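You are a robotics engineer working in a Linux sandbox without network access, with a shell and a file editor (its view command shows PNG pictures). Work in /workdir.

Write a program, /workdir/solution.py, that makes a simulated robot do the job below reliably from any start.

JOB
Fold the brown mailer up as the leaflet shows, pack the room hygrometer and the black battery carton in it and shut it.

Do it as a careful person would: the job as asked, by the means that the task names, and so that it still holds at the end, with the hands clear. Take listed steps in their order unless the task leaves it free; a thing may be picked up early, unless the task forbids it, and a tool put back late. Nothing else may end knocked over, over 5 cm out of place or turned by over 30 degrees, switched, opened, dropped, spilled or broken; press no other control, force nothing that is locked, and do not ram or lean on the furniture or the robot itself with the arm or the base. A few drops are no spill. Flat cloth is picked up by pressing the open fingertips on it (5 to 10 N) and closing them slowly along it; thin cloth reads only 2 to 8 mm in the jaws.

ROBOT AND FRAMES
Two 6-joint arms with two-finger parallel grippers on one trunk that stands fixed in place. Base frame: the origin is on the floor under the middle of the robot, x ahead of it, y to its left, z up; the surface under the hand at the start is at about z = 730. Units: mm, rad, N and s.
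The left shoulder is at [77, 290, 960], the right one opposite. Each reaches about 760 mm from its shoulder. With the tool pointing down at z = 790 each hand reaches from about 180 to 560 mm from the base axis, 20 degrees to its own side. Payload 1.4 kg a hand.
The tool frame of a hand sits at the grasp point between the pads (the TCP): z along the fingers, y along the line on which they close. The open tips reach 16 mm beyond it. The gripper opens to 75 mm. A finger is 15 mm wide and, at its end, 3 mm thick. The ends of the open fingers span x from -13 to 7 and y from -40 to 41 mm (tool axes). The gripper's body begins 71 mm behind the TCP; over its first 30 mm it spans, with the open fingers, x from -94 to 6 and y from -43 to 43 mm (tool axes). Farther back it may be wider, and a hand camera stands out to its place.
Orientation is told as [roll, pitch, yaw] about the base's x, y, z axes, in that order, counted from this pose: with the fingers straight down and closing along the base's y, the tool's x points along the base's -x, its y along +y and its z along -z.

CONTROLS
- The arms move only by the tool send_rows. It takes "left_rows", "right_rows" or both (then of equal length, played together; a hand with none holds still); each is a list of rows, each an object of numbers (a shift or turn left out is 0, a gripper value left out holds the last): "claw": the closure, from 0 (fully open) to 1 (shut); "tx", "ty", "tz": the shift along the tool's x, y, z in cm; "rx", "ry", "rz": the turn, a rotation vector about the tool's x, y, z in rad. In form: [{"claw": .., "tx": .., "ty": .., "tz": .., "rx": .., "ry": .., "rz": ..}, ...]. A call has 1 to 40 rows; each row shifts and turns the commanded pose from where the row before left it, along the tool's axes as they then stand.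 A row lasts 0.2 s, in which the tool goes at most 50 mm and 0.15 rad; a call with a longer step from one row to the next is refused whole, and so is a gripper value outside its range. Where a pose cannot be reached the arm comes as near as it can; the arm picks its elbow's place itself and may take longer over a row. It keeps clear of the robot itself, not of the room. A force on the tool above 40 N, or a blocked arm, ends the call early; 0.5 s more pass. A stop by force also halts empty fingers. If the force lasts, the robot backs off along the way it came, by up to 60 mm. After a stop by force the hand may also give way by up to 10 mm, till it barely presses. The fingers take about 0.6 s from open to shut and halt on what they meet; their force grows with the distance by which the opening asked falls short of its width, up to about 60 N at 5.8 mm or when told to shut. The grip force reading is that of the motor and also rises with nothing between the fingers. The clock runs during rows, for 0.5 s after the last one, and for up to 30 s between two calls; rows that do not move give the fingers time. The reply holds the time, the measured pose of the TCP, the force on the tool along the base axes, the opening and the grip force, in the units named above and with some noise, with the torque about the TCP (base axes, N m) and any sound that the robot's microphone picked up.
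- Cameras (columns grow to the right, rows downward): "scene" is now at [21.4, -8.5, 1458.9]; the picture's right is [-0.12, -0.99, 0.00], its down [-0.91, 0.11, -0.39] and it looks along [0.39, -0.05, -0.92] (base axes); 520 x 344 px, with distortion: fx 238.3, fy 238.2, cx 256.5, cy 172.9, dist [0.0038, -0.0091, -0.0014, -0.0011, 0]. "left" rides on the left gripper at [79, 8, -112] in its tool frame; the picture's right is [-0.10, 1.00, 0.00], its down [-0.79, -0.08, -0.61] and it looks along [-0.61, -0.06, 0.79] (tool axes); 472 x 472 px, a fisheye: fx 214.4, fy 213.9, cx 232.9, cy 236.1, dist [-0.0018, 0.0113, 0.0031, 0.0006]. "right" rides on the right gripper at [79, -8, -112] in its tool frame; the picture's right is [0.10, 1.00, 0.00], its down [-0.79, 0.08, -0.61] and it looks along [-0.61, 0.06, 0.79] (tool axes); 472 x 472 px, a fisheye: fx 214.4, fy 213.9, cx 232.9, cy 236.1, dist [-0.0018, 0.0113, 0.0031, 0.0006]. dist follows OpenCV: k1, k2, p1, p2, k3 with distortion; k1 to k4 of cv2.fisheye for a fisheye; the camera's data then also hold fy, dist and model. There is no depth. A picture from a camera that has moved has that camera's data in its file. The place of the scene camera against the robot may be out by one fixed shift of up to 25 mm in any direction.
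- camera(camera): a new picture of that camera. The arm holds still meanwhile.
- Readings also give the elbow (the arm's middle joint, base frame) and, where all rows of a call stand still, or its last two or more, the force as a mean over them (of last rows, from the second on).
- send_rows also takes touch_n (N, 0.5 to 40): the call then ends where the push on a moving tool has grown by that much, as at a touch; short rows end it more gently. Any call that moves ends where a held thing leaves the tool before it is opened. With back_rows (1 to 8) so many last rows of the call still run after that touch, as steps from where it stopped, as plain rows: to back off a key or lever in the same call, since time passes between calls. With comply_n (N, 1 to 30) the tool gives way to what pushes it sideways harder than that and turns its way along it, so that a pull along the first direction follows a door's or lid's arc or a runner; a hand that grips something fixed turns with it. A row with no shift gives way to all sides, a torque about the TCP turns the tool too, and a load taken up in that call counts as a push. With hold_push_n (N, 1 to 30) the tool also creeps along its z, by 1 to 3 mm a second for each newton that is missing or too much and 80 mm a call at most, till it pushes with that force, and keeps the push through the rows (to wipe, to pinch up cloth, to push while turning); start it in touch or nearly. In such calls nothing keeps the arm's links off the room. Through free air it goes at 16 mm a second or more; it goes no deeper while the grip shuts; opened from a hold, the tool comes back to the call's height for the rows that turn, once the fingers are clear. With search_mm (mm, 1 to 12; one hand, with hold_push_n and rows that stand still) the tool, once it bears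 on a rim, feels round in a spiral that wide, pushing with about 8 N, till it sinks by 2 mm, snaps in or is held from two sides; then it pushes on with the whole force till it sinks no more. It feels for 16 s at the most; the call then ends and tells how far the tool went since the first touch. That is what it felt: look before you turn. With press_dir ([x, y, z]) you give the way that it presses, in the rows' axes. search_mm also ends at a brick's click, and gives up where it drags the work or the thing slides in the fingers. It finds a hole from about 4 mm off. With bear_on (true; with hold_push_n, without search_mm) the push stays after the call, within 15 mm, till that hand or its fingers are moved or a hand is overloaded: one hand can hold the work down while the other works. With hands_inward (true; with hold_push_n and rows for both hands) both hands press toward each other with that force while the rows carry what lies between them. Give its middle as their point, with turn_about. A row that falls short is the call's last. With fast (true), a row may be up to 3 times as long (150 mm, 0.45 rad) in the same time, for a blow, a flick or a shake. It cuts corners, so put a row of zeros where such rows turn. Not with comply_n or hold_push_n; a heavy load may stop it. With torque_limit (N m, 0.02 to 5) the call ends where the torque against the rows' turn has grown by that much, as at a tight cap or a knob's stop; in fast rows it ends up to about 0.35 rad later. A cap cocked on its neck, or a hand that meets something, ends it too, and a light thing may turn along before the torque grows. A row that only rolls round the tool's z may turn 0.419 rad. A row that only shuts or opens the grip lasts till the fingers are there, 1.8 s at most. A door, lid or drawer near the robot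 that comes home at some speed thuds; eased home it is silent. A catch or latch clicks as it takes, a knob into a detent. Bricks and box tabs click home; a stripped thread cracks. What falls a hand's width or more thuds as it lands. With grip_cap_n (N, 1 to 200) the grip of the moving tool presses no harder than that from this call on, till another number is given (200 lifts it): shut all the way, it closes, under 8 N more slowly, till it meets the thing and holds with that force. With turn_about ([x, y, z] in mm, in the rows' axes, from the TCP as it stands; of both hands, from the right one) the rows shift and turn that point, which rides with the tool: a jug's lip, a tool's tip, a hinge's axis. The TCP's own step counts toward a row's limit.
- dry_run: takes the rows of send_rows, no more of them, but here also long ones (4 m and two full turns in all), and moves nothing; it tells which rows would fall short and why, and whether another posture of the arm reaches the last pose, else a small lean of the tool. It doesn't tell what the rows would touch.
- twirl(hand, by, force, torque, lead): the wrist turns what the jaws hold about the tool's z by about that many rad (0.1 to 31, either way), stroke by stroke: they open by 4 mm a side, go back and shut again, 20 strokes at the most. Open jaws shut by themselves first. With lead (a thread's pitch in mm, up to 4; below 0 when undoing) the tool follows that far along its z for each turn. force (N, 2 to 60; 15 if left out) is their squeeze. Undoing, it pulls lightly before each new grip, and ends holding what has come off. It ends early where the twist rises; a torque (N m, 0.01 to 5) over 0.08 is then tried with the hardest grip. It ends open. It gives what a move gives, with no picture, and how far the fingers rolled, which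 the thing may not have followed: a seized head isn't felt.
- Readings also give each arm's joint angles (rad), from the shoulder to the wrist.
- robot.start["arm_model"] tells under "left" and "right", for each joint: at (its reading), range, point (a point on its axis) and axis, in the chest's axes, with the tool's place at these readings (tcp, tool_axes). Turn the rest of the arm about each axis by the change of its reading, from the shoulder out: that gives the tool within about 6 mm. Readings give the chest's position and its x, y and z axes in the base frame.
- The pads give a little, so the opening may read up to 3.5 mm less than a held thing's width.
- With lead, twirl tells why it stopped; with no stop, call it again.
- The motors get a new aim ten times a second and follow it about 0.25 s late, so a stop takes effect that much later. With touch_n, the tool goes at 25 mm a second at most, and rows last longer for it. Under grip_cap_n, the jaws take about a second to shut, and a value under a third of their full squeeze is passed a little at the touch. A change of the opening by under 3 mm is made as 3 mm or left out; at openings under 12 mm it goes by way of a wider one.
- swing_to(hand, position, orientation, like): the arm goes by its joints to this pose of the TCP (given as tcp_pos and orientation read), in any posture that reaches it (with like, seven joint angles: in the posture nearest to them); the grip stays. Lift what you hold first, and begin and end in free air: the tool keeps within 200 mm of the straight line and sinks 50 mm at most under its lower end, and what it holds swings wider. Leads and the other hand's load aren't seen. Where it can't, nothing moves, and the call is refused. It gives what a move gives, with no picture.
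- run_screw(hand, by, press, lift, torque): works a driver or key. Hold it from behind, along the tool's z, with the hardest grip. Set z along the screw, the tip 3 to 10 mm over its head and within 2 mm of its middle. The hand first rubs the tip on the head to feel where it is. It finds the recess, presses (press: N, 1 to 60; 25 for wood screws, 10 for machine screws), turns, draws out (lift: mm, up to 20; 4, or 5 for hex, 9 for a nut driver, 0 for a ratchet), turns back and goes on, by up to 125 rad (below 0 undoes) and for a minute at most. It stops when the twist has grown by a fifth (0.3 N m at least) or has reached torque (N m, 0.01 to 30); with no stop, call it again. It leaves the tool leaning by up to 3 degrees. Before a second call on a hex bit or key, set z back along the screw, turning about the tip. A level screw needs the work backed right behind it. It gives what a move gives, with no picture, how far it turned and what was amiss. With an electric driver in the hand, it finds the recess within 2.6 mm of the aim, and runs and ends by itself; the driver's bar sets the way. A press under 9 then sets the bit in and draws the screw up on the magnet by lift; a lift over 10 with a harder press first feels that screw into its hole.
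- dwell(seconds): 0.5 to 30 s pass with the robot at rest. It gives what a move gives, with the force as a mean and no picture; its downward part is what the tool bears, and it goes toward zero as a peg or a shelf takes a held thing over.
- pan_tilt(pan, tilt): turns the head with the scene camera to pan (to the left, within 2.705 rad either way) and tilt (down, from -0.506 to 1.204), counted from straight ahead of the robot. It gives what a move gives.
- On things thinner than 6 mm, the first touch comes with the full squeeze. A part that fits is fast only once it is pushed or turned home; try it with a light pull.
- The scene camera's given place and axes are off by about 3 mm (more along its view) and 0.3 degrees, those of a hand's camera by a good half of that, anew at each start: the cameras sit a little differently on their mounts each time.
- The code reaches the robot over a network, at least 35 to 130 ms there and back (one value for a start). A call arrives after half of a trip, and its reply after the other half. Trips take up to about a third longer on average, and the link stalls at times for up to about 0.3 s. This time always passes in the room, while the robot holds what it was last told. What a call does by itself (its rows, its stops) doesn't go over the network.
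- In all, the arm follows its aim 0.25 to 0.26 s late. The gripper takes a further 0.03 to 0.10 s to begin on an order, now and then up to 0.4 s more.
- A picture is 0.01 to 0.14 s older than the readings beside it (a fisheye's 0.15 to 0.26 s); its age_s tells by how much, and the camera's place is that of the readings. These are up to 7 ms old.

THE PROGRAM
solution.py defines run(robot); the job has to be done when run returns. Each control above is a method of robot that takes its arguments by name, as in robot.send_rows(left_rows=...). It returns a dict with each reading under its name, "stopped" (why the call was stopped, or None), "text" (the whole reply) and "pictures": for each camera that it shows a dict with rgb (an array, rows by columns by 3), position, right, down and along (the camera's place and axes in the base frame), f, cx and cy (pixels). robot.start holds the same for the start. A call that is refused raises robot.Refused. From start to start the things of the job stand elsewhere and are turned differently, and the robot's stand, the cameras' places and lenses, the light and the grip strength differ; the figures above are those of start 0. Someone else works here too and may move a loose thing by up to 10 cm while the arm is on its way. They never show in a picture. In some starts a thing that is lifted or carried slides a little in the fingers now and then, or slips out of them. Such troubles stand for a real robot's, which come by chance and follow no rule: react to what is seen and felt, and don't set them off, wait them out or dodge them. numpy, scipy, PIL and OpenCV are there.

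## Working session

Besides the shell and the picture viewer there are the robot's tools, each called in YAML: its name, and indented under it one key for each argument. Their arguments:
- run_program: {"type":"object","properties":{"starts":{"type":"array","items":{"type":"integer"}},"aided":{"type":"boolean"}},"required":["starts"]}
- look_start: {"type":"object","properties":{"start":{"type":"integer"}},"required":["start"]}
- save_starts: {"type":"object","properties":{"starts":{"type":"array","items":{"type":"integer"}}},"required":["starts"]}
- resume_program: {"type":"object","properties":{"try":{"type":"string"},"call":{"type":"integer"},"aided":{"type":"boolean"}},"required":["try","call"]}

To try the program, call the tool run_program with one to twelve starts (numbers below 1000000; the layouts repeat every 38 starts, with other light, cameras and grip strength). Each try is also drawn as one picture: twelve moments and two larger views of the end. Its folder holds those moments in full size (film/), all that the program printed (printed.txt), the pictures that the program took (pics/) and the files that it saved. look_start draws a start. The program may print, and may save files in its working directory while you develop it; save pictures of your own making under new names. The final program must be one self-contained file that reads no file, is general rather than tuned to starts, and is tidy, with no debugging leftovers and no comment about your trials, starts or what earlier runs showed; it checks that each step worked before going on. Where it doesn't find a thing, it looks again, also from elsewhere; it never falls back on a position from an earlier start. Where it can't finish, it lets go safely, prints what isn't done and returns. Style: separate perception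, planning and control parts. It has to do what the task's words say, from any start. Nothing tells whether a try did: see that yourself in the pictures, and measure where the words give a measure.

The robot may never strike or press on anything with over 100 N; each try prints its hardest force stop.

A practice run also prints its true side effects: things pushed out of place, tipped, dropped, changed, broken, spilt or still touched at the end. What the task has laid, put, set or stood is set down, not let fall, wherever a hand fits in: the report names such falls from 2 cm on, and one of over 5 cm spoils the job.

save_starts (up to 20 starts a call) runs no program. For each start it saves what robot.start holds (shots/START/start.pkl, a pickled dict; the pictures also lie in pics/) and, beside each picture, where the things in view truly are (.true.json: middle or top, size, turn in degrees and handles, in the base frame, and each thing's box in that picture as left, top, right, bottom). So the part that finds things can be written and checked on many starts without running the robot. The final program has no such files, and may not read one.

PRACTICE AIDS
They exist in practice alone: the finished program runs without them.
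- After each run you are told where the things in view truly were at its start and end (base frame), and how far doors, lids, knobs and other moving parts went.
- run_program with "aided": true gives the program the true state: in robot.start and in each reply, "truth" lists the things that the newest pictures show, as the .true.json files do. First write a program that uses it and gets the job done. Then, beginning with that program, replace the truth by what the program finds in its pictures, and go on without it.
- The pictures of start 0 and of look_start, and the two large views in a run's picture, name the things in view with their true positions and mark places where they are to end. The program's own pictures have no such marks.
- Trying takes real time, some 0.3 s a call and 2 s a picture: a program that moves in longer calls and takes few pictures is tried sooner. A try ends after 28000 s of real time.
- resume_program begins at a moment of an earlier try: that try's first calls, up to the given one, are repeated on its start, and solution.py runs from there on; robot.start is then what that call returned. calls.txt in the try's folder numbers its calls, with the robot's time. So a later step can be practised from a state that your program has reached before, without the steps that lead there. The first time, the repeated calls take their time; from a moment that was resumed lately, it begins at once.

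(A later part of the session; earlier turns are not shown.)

View /workdir/view/a.jpg

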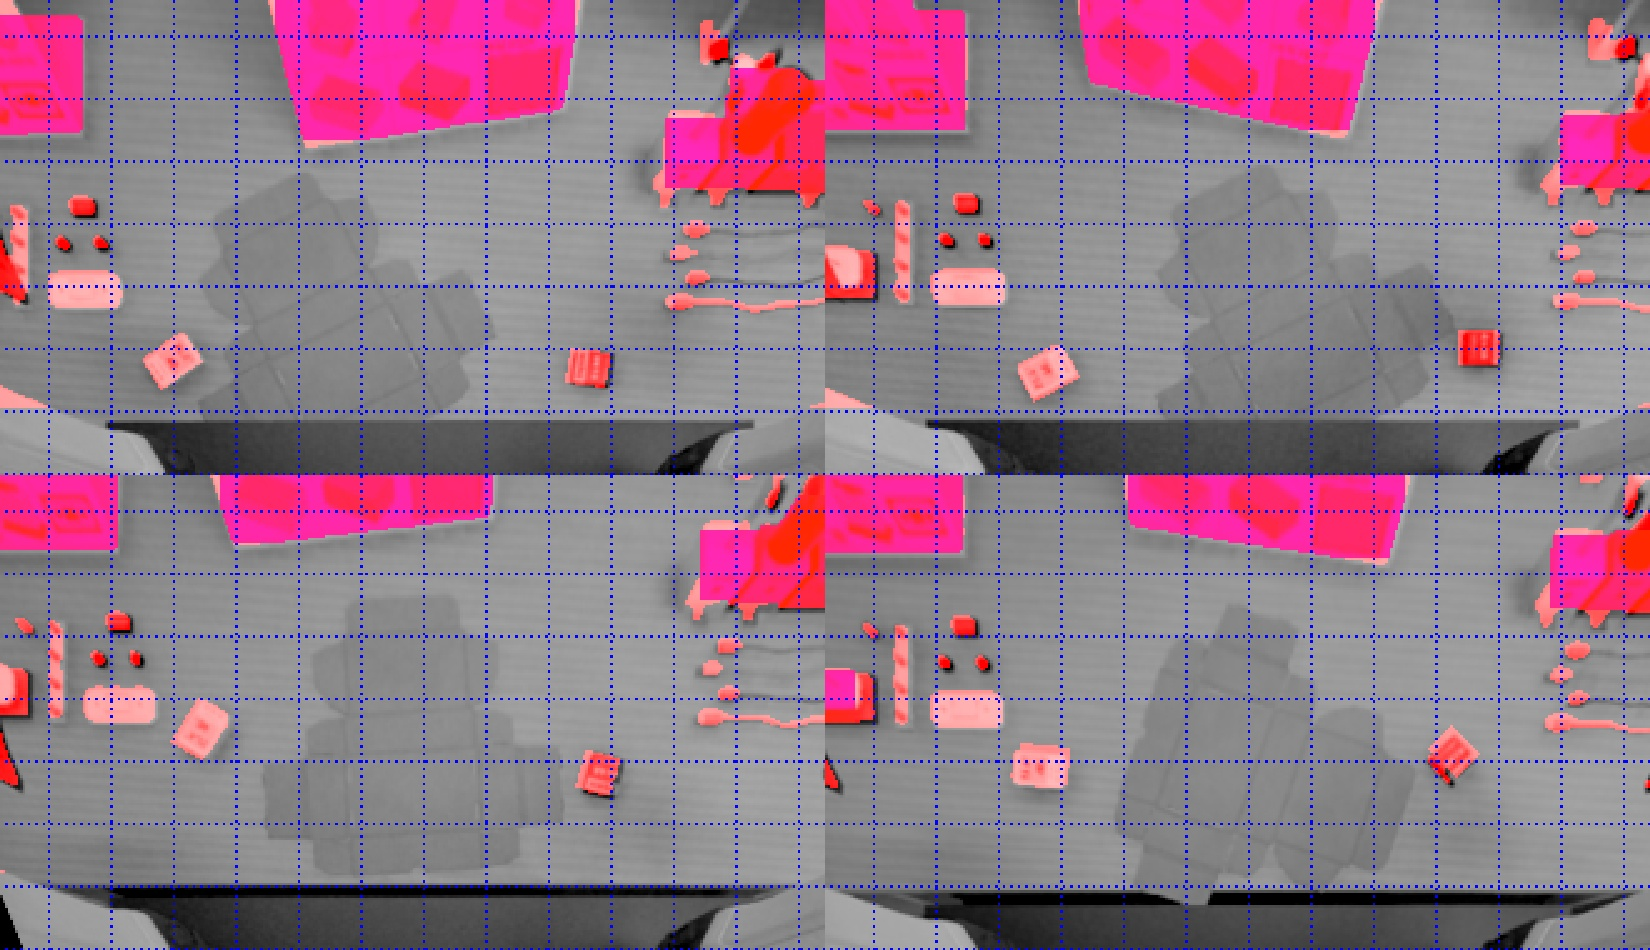

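```bash
cd /workdir && wc -l src/*.py && cat src/a_geometry.py && cat src/b_fit.py
```

```text
   172 src/a_geometry.py
   402 src/b_fit.py
   157 src/c_find.py
   387 src/d_plan.py
   175 src/dev.py
   282 src/e_control.py
   595 src/f_steps.py
   203 src/g_job.py
  2373 total
"""Folds the brown mailer, packs the hygrometer and the battery carton in it and shuts it.

Lengths are in mm and fold angles in degrees. The box frame lies on the table under the middle of
the mailer's bottom: u to the right, v toward the lid, z up.
"""
import re
from contextlib import suppress

import cv2
import numpy as np
from scipy.ndimage import gaussian_filter1d, maximum_filter1d
from scipy.optimize import least_squares
from scipy.spatial.transform import Rotation

# ============================================================================================
# Geometry: rotations, the arms, the mailer
# ============================================================================================

rad, deg, norm = np.radians, np.degrees, np.linalg.norm


def vec(*values):
    return np.array(values, float)


def turn(rotvec):
    return cv2.Rodrigues(np.array(rotvec, float))[0]


def rotvec_of(matrix):
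    return Rotation.from_matrix(matrix).as_rotvec()


def about(axis, angle):
    """The rotation by an angle in degrees."""
    return turn(np.array(axis, float) * rad(angle))


def wrapped(angle, period=360):
    return (angle + period / 2) % period - period / 2


X, Y, UP = np.eye(3)
TABLE_Z = 730.0
SIDE = {"left": 1.0, "right": -1.0}
OTHER = {"left": "right", "right": "left"}
TOOL_DOWN = np.diag([-1.0, 1.0, -1.0])
TOOL_IN_WRIST = np.array([[0, 0, 1.0], [0, 1, 0], [-1, 0, 0]])
WRIST = vec(44, 0, 166.3)
JOINT_LOW = vec(-2.583, -1.536, 0.42, -1.536, 0.035, -2.059)
JOINT_HIGH = vec(3.019, 2.059, 3.054, 1.536, 3.107, 2.059)
UPPER_ARM, FOREARM, FOREARM_KINK = 264.0, np.hypot(244.9, 60), np.arctan2(60, 244.9)


def shoulder(hand):
    return vec(60, 300 * SIDE[hand], 960)


def chain(hand, q):
    """TCP, tool axes, and a point and the axis of each joint."""
    s = SIDE[hand]
    r1 = turn(-s * q[0] * UP)
    r2 = r1 @ turn(q[1] * Y)
    r3 = r2 @ turn((q[2] - np.pi / 2) * Y)
    r4 = r3 @ turn(q[3] * Y)
    r5 = r4 @ turn(s * (q[4] - np.pi / 2) * UP)
    r6 = r5 @ turn(-s * q[5] * X)
    links = [shoulder(hand), 20 * r1[:, 0], UPPER_ARM * r2[:, 2], r3 @ [244.9, 0, 60], 74 * r4[:, 0], np.zeros(3)]
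    points = np.cumsum(links, axis=0)
    axes = np.array([-s * UP, r1[:, 1], r1[:, 1], r1[:, 1], s * r4[:, 2], -s * r5[:, 0]])
    return points[-1] + r6 @ TOOL_IN_WRIST @ WRIST, r6 @ TOOL_IN_WRIST, points, axes


def solve_joints(hand, p, axes):
    """The joint angles for a TCP pose, None if it is too far or too near."""
    s = SIDE[hand]
    wrist = p - axes @ WRIST - shoulder(hand)
    bearing = np.arctan2(wrist[1], wrist[0])
    r1 = turn(bearing * UP)
    along, wrist = r1.T @ axes[:, 2], r1.T @ wrist
    pitch = (np.arctan2(-along[2], along[0]) + np.pi / 2) % (2 * np.pi) - np.pi / 2
    yaw = np.arcsin(np.clip(along[1], -1, 1))
    out, rise = wrist[0] - 20 - 74 * np.cos(pitch), wrist[2] + 74 * np.sin(pitch)
    span = np.hypot(out, rise)
    at_shoulder = (UPPER_ARM**2 + span**2 - FOREARM**2) / (2 * UPPER_ARM * span)
    at_elbow = (UPPER_ARM**2 + FOREARM**2 - span**2) / (2 * UPPER_ARM * FOREARM)
    if max(abs(at_shoulder), abs(at_elbow)) > 1:
        return None
    q2 = np.pi / 2 - np.arctan2(rise, out) - np.arccos(at_shoulder)
    q3 = np.pi - np.arccos(at_elbow) + FOREARM_KINK
    roll = (r1 @ turn(pitch * Y) @ turn(yaw * UP)).T @ axes @ TOOL_IN_WRIST.T
    return vec(-s * bearing, q2, q3, pitch - q2 - q3 + np.pi / 2, np.pi / 2 + s * yaw,
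               -s * np.arctan2(roll[2, 1], roll[1, 1]))


def joint_margin(q, limits=(JOINT_LOW, JOINT_HIGH)):
    """How far the joints are from their limits, in rad; 200 mm of reach left in the elbow count as 1."""
    if q is None:
        return -1.0
    bends = vec(JOINT_LOW[2], q[2]) - FOREARM_KINK
    stretched, span = np.sqrt(UPPER_ARM**2 + FOREARM**2 + 2 * UPPER_ARM * FOREARM * np.cos(bends))
    return min((q - limits[0]).min(), (limits[1] - q).min(), (stretched - span) / 200)


def read_pose(reply, hand):
    axes = Rotation.from_euler("xyz", reply[hand + "_orientation"]).as_matrix() @ TOOL_DOWN
    return vec(*reply[hand + "_tcp_pos"]), axes


def tool(yaw=0.0, lean_u=0.0, lean_v=0.0):
    """Tool axes in the box frame. At yaw 0 the camera is in front and the jaws close along u;
    the leans are the degrees by which the fingers point toward +u and +v."""
    return turn(rad(vec(lean_v, -lean_u, 0))) @ about(UP, yaw) @ np.array([[0, -1, 0], [-1, 0, 0], [0, 0, -1.0]])


CARD = 2.8
HALF_LENGTH, HALF_WIDTH, WALL, LID = 108.3, 66.5, 63.0, 129.6
EAR_U, WING_U = 104.9, 97.1


def die_line():
    """name -> (parent, outline on the flat blank). An outline runs anticlockwise and its panel
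    hangs on the line from its last point to its first. F, B: front and back wall; L: lid; T: tuck
    flap; after l or r: fe, be: ears; o, t, i: outer wall, wall top, inner wall; w: lid wing."""
    panels = {
        "base": (None, [(-108.3, -66.5), (108.3, -66.5), (108.3, 66.5), (-108.3, 66.5)]),
        "F": ("base", [(-104.9, -66.5), (-104.9, -129.6), (-11, -129.6), (0, -119), (11, -129.6),
                       (104.9, -129.6), (104.9, -66.5)]),
        "B": ("base", [(104.9, 66.5), (104.9, 129.4), (-104.9, 129.4), (-104.9, 66.5)]),
        "L": ("B", [(97.1, 129.4), (97.1, 259), (-97.1, 259), (-97.1, 129.4)]),
        "T": ("L", [(93, 259), (93, 294), (87, 309), (72, 315), (-72, 315), (-87, 309), (-93, 294), (-93, 259)]),
    }
    ear = [(104.9, 70), (165, 70), (168, 72), (168, 111), (143, 125), (104.9, 127.5)]
    right = {
        "be": ("B", ear),
        "fe": ("F", [(u, -v) for u, v in ear[::-1]]),
        "o": ("base", [(108.3, -67.8), (171.3, -67.8), (171.3, 67.8), (108.3, 67.8)]),
        "t": ("o", [(171.3, -64), (178.1, -64), (178.1, 64), (171.3, 64)]),
        "i": ("t", [(178.1, -64), (240, -62), (240, 62), (178.1, 64)]),
        "w": ("L", [(97.1, 131.5), (112, 136), (126, 146), (138, 160), (147, 177), (152, 195), (152, 233),
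                    (97.1, 252)]),
    }
    for side, sign in (("r", 1), ("l", -1)):
        for name, (parent, outline) in right.items():
            mirrored = [(sign * u, v) for u, v in outline][::sign]
            panels[side + name] = (parent if parent in panels else side + parent, mirrored)
    return panels


PANELS = die_line()
NAMES = list(PANELS)
INDEX = {name: i for i, name in enumerate(NAMES)}
FOLDS = NAMES[1:]


def panel_frames(folds):
    """Rotation and shift of each panel from the flat blank's middle plane into the box frame."""
    turns, shifts = [np.eye(3)], [UP * CARD / 2]
    for name in FOLDS:
        parent, outline = PANELS[name]
        a, b, k = vec(*outline[-1], 0), vec(*outline[0], 0), INDEX[parent]
        fold = about((b - a) / norm(b - a), folds.get(name, 0.0))
        turns.append(turns[k] @ fold)
        shifts.append(shifts[k] + turns[k] @ (a - fold @ a))
    return np.array(turns), np.array(shifts)


def on_panel(name, folds, u, v, off=0.0):
    """Where a point of the flat blank lies once folded; off is toward the inside of the box."""
    turns, shifts = panel_frames(folds)
    return turns[INDEX[name]] @ vec(u, v, off) + shifts[INDEX[name]]

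from a_geometry import *

# ============================================================================================
# Perception: cameras, fitting the folded blank to a picture, the belief
# ============================================================================================


class Camera:
    def __init__(self, picture):
        self.position = vec(*picture["position"])
        u, _, vt = np.linalg.svd(np.c_[picture["right"], picture["down"], picture["along"]])
        self.axes = u @ vt
        self.focal, self.centre = vec(picture["f"], picture["fy"]), vec(picture["cx"], picture["cy"])
        self.dist, self.fisheye = vec(*picture["dist"]), picture["model"] == "fisheye"

    def project(self, points):
        local, k = (points - self.position) @ self.axes, self.dist
        if self.fisheye:
            r = np.hypot(local[..., 0], local[..., 1]) + 1e-9
            t = np.arctan2(r, local[..., 2])
            gain = t * np.polyval([*k[::-1], 1], t * t) / r
            return local[..., :2] * gain[..., None] * self.focal + self.centre
        x, y = (local[..., i] / np.maximum(local[..., 2], 1e-3) for i in (0, 1))
        r2 = np.minimum(x * x + y * y, 4)
        gain = np.polyval([k[4], k[1], k[0], 1], r2)
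        return np.stack([x * gain + 2 * k[2] * x * y + k[3] * (r2 + 2 * x * x),
                         y * gain + 2 * k[3] * x * y + k[2] * (r2 + 2 * y * y)], -1) * self.focal + self.centre


def sample(image, pixels):
    maps = [pixels[..., k].reshape(len(pixels), -1).astype(np.float32) for k in (0, 1)]
    return cv2.remap(image, *maps, cv2.INTER_LINEAR).reshape(pixels.shape[:-1] + image.shape[2:])


def grid(origin, row_step, column_step, rows, columns):
    return origin + np.arange(rows)[:, None, None] * row_step + np.arange(columns)[:, None] * column_step


def mount_offset(picture, tcp, axes):
    """How far a hand camera sits off its stated place (tool axes), told by the open fingertips."""
    camera, grey, cell = Camera(picture), picture["rgb"].astype(np.float32).mean(2), 0.25
    ends, faces = [], []
    for side in (-1, 1):
        patch = sample(grey, camera.project(grid(tcp + axes @ vec(18, 27 * side, 16), -cell * axes[:, 0],
                                                 cell * side * axes[:, 1], 90, 90)))
        dark, light = np.percentile(patch, 4), np.median(patch[:, :12])
        finger = patch < (dark + light) / 2
        if light < 2 * dark or finger[:8].any() or finger[:, :8].any() or not finger[-1].any():
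            return None
        top = finger.any(1).argmax()
        ends.append(18 - cell * top)
        faces.append(side * (27 + cell * finger[top + 8:top + 24].argmax(1).mean()))
    eye = axes.T @ (camera.position - tcp)
    seen = vec(np.mean(ends), np.mean(faces), 16)
    offset = vec(TIP_SEEN_X, 0, 16) - eye - (seen - eye) * TIP_SEEN_GAP / (faces[1] - faces[0])
    return offset if norm(offset) < 9 else None


TIP_SEEN_X, TIP_SEEN_GAP = 6.0, 76.0


class View:
    """A picture made ready for edge search. The camera's pose is corrected about the pivot."""

    def __init__(self, picture, pivot=None, offset=0.0):
        self.camera, self.rgb = Camera(picture), picture["rgb"]
        self.position, self.axes = self.camera.position + offset, self.camera.axes
        self.pivot = self.position if pivot is None else pivot
        rgb = self.rgb.astype(np.float32)
        grey, soft = rgb[..., :2].mean(2), cv2.GaussianBlur(rgb, (0, 0), 1)
        self.shade = np.log(grey + 2)
        warmth, level = np.log((soft[..., 0] + 4) / (soft[..., 2] + 4)), np.percentile(grey[grey > 15], 75)
        brown = np.percentile(warmth[grey > 0.7 * level], 75)
        usable = (soft[..., 0] > 0.27 * level) & (warmth > brown - np.where(soft[..., 0] > 0.5 * level, 0.22, 0.1))
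        self.usable = cv2.erode(usable.astype(np.uint8), np.ones((3, 3), np.uint8)).astype(np.float32)

    def placed(self, x):
        """The camera in the box frame. x: the box's x, y and yaw, the camera's shift and turn."""
        box, error = turn(x[2] * UP), turn(x[6:9])
        self.camera.axes = box.T @ error @ self.axes
        self.camera.position = box.T @ (self.pivot + error @ (self.position - self.pivot) + x[3:6]
                                        - vec(x[0], x[1], TABLE_Z))
        return self.camera


CUT, CREASE, DOUBLE_CREASE = range(3)


def strokes_of_blank(length=22):
    """Short pieces of the outline and the creases: panel, kind, middle, half chord, outward normal."""
    strokes = []

    def add(panel, kind, a, b, trim):
        a, b = vec(*a, 0), vec(*b, 0)
        way, size = (b - a) / norm(b - a), norm(b - a) - 2 * trim
        count = max(1, round(size / length)) if size > 11 else 0
        for k in range(count):
            strokes.append((INDEX[panel], kind, a + way * (trim + size * (k + 0.5) / count),
                            way * size / count / 2, np.cross(way, UP)))

    hinges = [(vec(*PANELS[name][1][-1], 0), vec(*PANELS[name][1][0], 0)) for name in FOLDS]
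    for name in FOLDS:
        outline = PANELS[name][1]
        if name[1:] == "t":
            add(name, DOUBLE_CREASE, *(vec(*outline[k]) * vec(1.02, 1) for k in (-1, 0)), 4)
        elif name[1:] != "i":
            add(name, CREASE, outline[-1], outline[0], 4)
        for a, b in zip(outline, outline[1:]):
            middle = (vec(*a, 0) + vec(*b, 0)) / 2
            if not any(norm(middle - p) + norm(middle - q) < norm(p - q) + 1e-6 for p, q in hinges):
                add(name, CUT, a, b, 1.5)
    return [np.array(column) for column in zip(*strokes)]


STROKE_PANEL, STROKE_KIND, STROKE_MIDDLE, STROKE_HALF, STROKE_OUT = strokes_of_blank()
MASK_ORIGIN = vec(260, 170)
PANEL_MASKS = np.array([cv2.fillPoly(np.zeros((520, 520), np.uint8),
                                     [np.int32(np.round((outline + MASK_ORIGIN) * 16))], 1, shift=4)
                        for _, outline in PANELS.values()], bool)
PIXEL_STEP, UNSEEN, GOOD_FIT = 0.5, 0.25, 0.33


def panel_hits(turns, shifts, eye, points):
    """For each panel and point: how far past the point the ray from the eye meets it, or nan."""
    eyes, distance = np.einsum("kji,kj->ki", turns, eye - shifts), norm(points - eye, axis=1)
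    rays = np.einsum("kji,nj->kni", turns, (points - eye) / distance[:, None])
    run = -eyes[:, 2:] / np.where(np.abs(rays[..., 2]) < 1e-6, 1e-6, rays[..., 2])
    cell = np.clip(np.round(eyes[:, None, :2] + run[..., None] * rays[..., :2] + MASK_ORIGIN), 0, 519).astype(int)
    met = PANEL_MASKS[np.arange(len(turns))[:, None], cell[..., 1], cell[..., 0]] & (run > 0)
    return np.where(met, run - distance, np.nan)


def dot(a, b):
    return (a * b).sum(-1)


def unit(a):
    return a / (norm(a, axis=-1, keepdims=True) + 1e-9)


class Evidence:
    """The strokes that a camera should see and, for each offset across a stroke in the picture,
    how much the picture looks like that stroke there (0 to 1, UNSEEN where it is covered)."""

    def __init__(self, view, x, folds, reach):
        camera = view.placed(x)
        turns, shifts = panel_frames(folds)

        def folded(flat):
            return np.einsum("nij,nj->ni", turns[STROKE_PANEL], flat)

        half, normal = folded(STROKE_HALF), turns[STROKE_PANEL, :, 2]
        ray = unit(folded(STROKE_MIDDLE) + shifts[STROKE_PANEL] - camera.position)
        across = unit(np.cross(ray, half))
        across *= np.sign(dot(across, folded(STROKE_OUT)) + 1e-9)[:, None]
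        facing, cut = -dot(ray, normal), STROKE_KIND == CUT
        bent = np.array([folds.get(name, 0.0) for name in NAMES])[STROKE_PANEL] > 25
        flat = STROKE_MIDDLE + np.sign(np.where(cut, dot(across, normal), facing))[:, None] * UP * CARD / 2
        middle = folded(flat) + shifts[STROKE_PANEL]

        probes = np.r_[middle - 0.8 * half, middle + 0.8 * half, middle + 4 * across]
        hits = panel_hits(turns, shifts, camera.position, probes).reshape(len(turns), 3, -1)
        hits[STROKE_PANEL, :, np.arange(len(middle))] = np.nan
        hidden = (hits[:, :2] < -np.where(cut, 2.5, 5)).any((0, 1))
        on_table = cut & np.isnan(hits[:, 2]).all(0)

        pixels = camera.project(middle[:, None] + half[:, None] * np.linspace(-0.9, 0.9, 7)[:, None])
        chord = pixels[:, -1] - pixels[:, 0]
        normals = unit(chord[:, ::-1] * vec(-1, 1))
        scale = dot(camera.project(middle + across) - pixels[:, 3], normals)
        normals *= np.sign(scale)[:, None]
        inside = ((pixels > 2) & (pixels < vec(*view.shade.shape[::-1]) - 3)).all((1, 2))
        plain = cut | (np.abs(facing) > 0.25) & ~(bent & ((facing < 0) | (STROKE_KIND == DOUBLE_CREASE)))
        k = np.flatnonzero(~hidden & inside & plain & (norm(chord, axis=1) > 3))

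        pad = 16
        offsets = np.arange(-reach / PIXEL_STEP - pad, reach / PIXEL_STEP + pad + 0.1) * PIXEL_STEP
        likeness, clear = np.zeros((0, len(offsets))), np.zeros((0, len(offsets)), bool)
        if len(k):
            at = pixels[k, None] + normals[k, None, None] * offsets[:, None, None]
            width = np.abs(scale * facing)[k] * np.where(STROKE_KIND[k] == DOUBLE_CREASE, 8, 3.5)
            likeness = self.rate(sample(view.shade, at).mean(2), width, on_table[k], (~cut & ~bent)[k])
            clear = ~maximum_filter1d(sample(view.usable, at).min(2) < 0.5, 9, axis=1)
        keep = clear[:, pad:-pad].mean(1) > 0.3
        self.likeness = np.where(clear, likeness, UNSEEN)[keep, pad:-pad]
        k = k[keep]
        self.strokes, self.flat, self.normals = k, flat[k], normals[k]
        self.weights = np.sqrt(np.minimum(norm(chord[k], axis=1) / 14, 1))

    @staticmethod
    def rate(profiles, width, on_table, flat_crease):
        """Card on the table is a step to lighter, a flat crease a dark band, the rest any edge."""
        def neighbours(blur, apart):
            smooth, n = gaussian_filter1d(profiles, blur / PIXEL_STEP, axis=1), int(apart / PIXEL_STEP)
            return np.roll(smooth, n, 1), smooth, np.roll(smooth, -n, 1)

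        before, _, after = neighbours(0.6, 1.5)
        step = after - before
        before, here, after = neighbours(0.6, 2)
        line = np.minimum(before, after) - here
        band = np.zeros_like(profiles)
        for size, apart in enumerate((2, 3, 5, 8)):
            before, here, after = neighbours(0.35 * apart, apart)
            rows = np.digitize(width, (2.4, 3.9, 6.3)) == size
            band[rows] = ((before + after) / 2 - here - 0.3 * np.abs(before - after))[rows]
        return np.select([on_table[:, None], flat_crease[:, None]],
                         [np.tanh(np.maximum(step, -0.3 * step) / 0.16), np.tanh(np.maximum(band, 0) / 0.05)],
                         0.8 * np.tanh(np.maximum(np.abs(step), 1.5 * line) / 0.12))

    def pixels(self, view, x, folds):
        turns, shifts = panel_frames(folds)
        panel = STROKE_PANEL[self.strokes]
        return view.placed(x).project(np.einsum("nij,nj->ni", turns[panel], self.flat) + shifts[panel])

    def at(self, offsets, likeness=None):
        likeness = self.likeness if likeness is None else likeness
        last = likeness.shape[1] - 1
        columns = np.clip(np.round(offsets / PIXEL_STEP + last / 2), 0, last).astype(int)
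        return likeness[np.arange(len(likeness)), columns]


def folds_of(x):
    return dict(zip(FOLDS, x[9:]))


class Fit:
    """The most likely box pose (3), camera error (6) and fold angles for a picture and a prior."""

    def __init__(self, view, mean, covariance):
        root, rng = np.linalg.cholesky(covariance), np.random.default_rng(0)
        z = np.zeros(len(mean))
        self.x, self.covariance, self.quality, self.cost = mean, covariance, 0.0, 0.0
        self.panels, self.found, self.weights = np.zeros(0, int), np.zeros(0), np.zeros(0)
        evidence = Evidence(view, mean, folds_of(mean), 8)
        if len(evidence.strokes) < 6:
            return
        doubt = np.percentile(norm(self.slopes(view, evidence, mean, root), axis=1), 90)
        for reach in [r for r in (32, 16) if 3.5 * doubt > r * 0.6] + [8, 4]:
            x = mean + root @ z
            evidence = Evidence(view, x, folds_of(x), reach)
            if len(evidence.strokes) < 6:
                return
            slopes = self.slopes(view, evidence, x, root)
            step, information = self.refine(evidence, slopes, z, self.search(evidence, slopes, z, reach, rng))
            z = z + step
        found = evidence.at(slopes @ step)
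        seen = found != UNSEEN
        self.panels, self.found, self.weights = STROKE_PANEL[evidence.strokes[seen]], found[seen], evidence.weights[seen]
        self.x, self.covariance = mean + root @ z, root @ np.linalg.inv(information) @ root.T
        self.quality, self.cost = self.support(*NAMES), z @ z / 2

    def support(self, *names):
        """How well the picture shows these panels' edges where the fit has them."""
        rows = np.isin(self.panels, [INDEX[name] for name in names])
        return float(self.found[rows] @ self.weights[rows] / (self.weights[rows].sum() + 1))

    def score(self):
        return 3 * (self.found - 0.4) @ self.weights - self.cost

    @staticmethod
    def slopes(view, evidence, x, root):
        """Pixels across each stroke for a standard deviation of each of the prior's components."""
        here = evidence.pixels(view, x, folds_of(x))
        moved = [evidence.pixels(view, x + 0.02 * e, folds_of(x + 0.02 * e)) for e in root.T]
        return dot(np.array(moved) - here, evidence.normals).T / 0.02

    @staticmethod
    def search(evidence, slopes, z, reach, rng):
        """Cross-entropy search on ever less blurred evidence."""
        size, step = len(z), np.zeros(len(z))
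        spread = np.linalg.inv(np.eye(size) + slopes.T @ slopes * 48 / len(slopes) / reach**2)
        for _ in range(16):
            blur = max(0.35 * np.sqrt(np.median(dot(slopes @ spread, slopes))), 0.3) / PIXEL_STEP
            likeness = gaussian_filter1d(maximum_filter1d(evidence.likeness, 2 * int(blur) + 1, axis=1), 0.7 * blur, axis=1)
            likeness[:, [0, -1]] = UNSEEN / 2
            tries = step + rng.standard_normal((1200, size)) @ np.linalg.cholesky(spread + 1e-9 * np.eye(size)).T
            scores = 3 * evidence.at(tries @ slopes.T, likeness) @ evidence.weights - dot(z + tries, z + tries) / 2
            best = tries[np.argsort(-scores)[:100]]
            spread = 0.3 * spread + 0.7 * (best - step).T @ (best - step) / len(best)
            step = best.mean(0)
        return step

    @staticmethod
    def refine(evidence, slopes, z, step):
        """Weighted least squares toward the nearest peak of each stroke's evidence."""
        likeness = np.where(evidence.likeness == UNSEEN, 0, evidence.likeness)
        offsets = (np.arange(likeness.shape[1]) - likeness.shape[1] // 2) * PIXEL_STEP
        for width in (1.5, 1.2, 1, 1):
            pull = likeness**3 * np.exp(-0.5 * ((offsets - (slopes @ step)[:, None]) / width) ** 2) + 1e-9
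            weights = evidence.weights * np.minimum(4 * pull.max(1), 1)
            information = np.eye(len(z)) + slopes.T @ (slopes * weights[:, None])
            step = np.linalg.solve(information, slopes.T @ (weights * (pull @ offsets) / pull.sum(1)) - z)
        return step, information


class Belief:
    """A Kalman filter over the box's pose, its folds and the errors of the arms and the scene camera.
    An arm's error is six joint offsets, a shift in base axes and a shift in tool axes."""

    BOX, FOLD = np.arange(3), np.arange(3, 3 + len(FOLDS))
    ERROR = {"left": FOLD[-1] + 1 + np.arange(12), "right": FOLD[-1] + 13 + np.arange(12),
             "scene": FOLD[-1] + 25 + np.arange(6)}

    def __init__(self):
        arm = [*rad([1.2, 1.5, 1.5, 3.5, 2.5, 2.5]), 14, 14, 14, 1.5, 1.5, 1.5]
        self.covariance = np.diag(np.square([1, 1, 0.01, *[0.2] * len(FOLDS), *arm, *arm, 12, 12, 12, *rad([0.3] * 3)]))
        self.mean = np.zeros(len(self.covariance))
        self.residue = {hand: np.zeros(6) for hand in SIDE}
        self.mount = dict.fromkeys(SIDE)
        for hand, side in SIDE.items():
            tip_error = np.zeros((3, len(self.mean)))
            q = solve_joints(hand, vec(340, 200 * side, 880), TOOL_DOWN)
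            tip_error[:, self.ERROR[hand]] = self.error_basis(hand, q)[:3]
            shared = self.covariance @ tip_error.T
            self.covariance -= shared @ np.linalg.solve(tip_error @ shared + 40 * np.eye(3), shared.T)

    @staticmethod
    def error_basis(hand, q):
        p, axes, points, joints = chain(hand, q)
        return np.block([[np.cross(joints, p - points).T, np.eye(3), axes], [joints.T, np.zeros((3, 6))]])

    def arm_error(self, hand, q):
        return self.error_basis(hand, q) @ self.mean[self.ERROR[hand]] + self.residue[hand]

    def true_pose(self, hand, q):
        (p, axes), error = chain(hand, q)[:2], self.arm_error(hand, q)
        return p + error[:3], turn(error[3:]) @ axes

    def limits(self, hand):
        """The joints' ranges as the motors read them: a joint that is read wrongly meets its stop early."""
        offsets = 1.4 * self.mean[self.ERROR[hand]][:6]
        return JOINT_LOW - np.minimum(offsets, 0), JOINT_HIGH - np.maximum(offsets, 0)

    def joints_for(self, hand, p, axes, near):
        q = near
        for _ in range(3):
            error = self.arm_error(hand, q)
            q = solve_joints(hand, p - error[:3], turn(-error[3:]) @ axes)
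            if q is None:
                break
        return q

    @property
    def origin(self):
        return vec(self.mean[0], self.mean[1], TABLE_Z)

    @property
    def axes(self):
        return turn(self.mean[2] * UP)

    @property
    def place(self):
        return vec(self.mean[0], self.mean[1], wrapped(deg(self.mean[2]) + 90) - 90)

    @property
    def folds(self):
        return dict(zip(FOLDS, self.mean[self.FOLD]))

    def forget(self, index, value, doubt):
        self.covariance[index, :] = self.covariance[:, index] = 0
        self.mean[index], self.covariance[index, index] = value, np.square(doubt)

    def expect(self, doubt, **folds):
        for name, angle in folds.items():
            self.forget(self.FOLD[FOLDS.index(name)], angle, doubt)

    def move_to(self, place, shift, spin):
        """The box has been moved to this place, give or take so many mm and degrees."""
        self.mean[self.BOX] = place[0], place[1], rad(place[2])
        self.disturb(shift, spin)

    def disturb(self, shift, spin):
        """The box may have moved by about so many mm and degrees."""
        self.covariance[self.BOX, self.BOX] += np.square([shift, shift, rad(spin)])

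    def prior(self, name, q, noise):
        """The fit's parameters as a linear map of the state, and their covariance."""
        rows = np.zeros((9 + len(FOLDS), len(self.mean)))
        rows[np.arange(3), self.BOX] = rows[9 + np.arange(len(FOLDS)), self.FOLD] = 1
        rows[3:9, self.ERROR[name]] = np.eye(6) if name == "scene" else self.error_basis(name, q)
        own = np.square([0.2, 0.2, 0.001, *[1.2 * noise] * 3, *[rad(0.5) * noise] * 3, *[0.3] * len(FOLDS)])
        return rows, rows @ self.covariance @ rows.T + np.diag(own)

    def update(self, name, view, q, noise, guesses, places):
        """Takes in the best fit to a view over these guesses, and returns it if it is good enough."""
        rows, covariance = self.prior(name, q, noise)
        fits = []
        for place in places:
            for guess in guesses:
                mean = self.mean.copy()
                mean[self.BOX] = place[0], place[1], rad(place[2])
                mean[[self.FOLD[FOLDS.index(fold)] for fold in guess]] = list(guess.values())
                fits.append((Fit(view, rows @ mean, covariance), mean))
        fit, mean = max(fits, key=lambda pair: pair[0].score())
        if fit.quality < GOOD_FIT:
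            return None
        gain = self.covariance @ rows.T @ np.linalg.inv(covariance)
        self.mean = mean + gain @ (fit.x - rows @ mean)
        self.covariance = self.covariance + gain @ (fit.covariance - covariance) @ gain.T
        if name in SIDE:
            self.residue[name] = (fit.x - rows @ self.mean)[3:9]
        return fit
```

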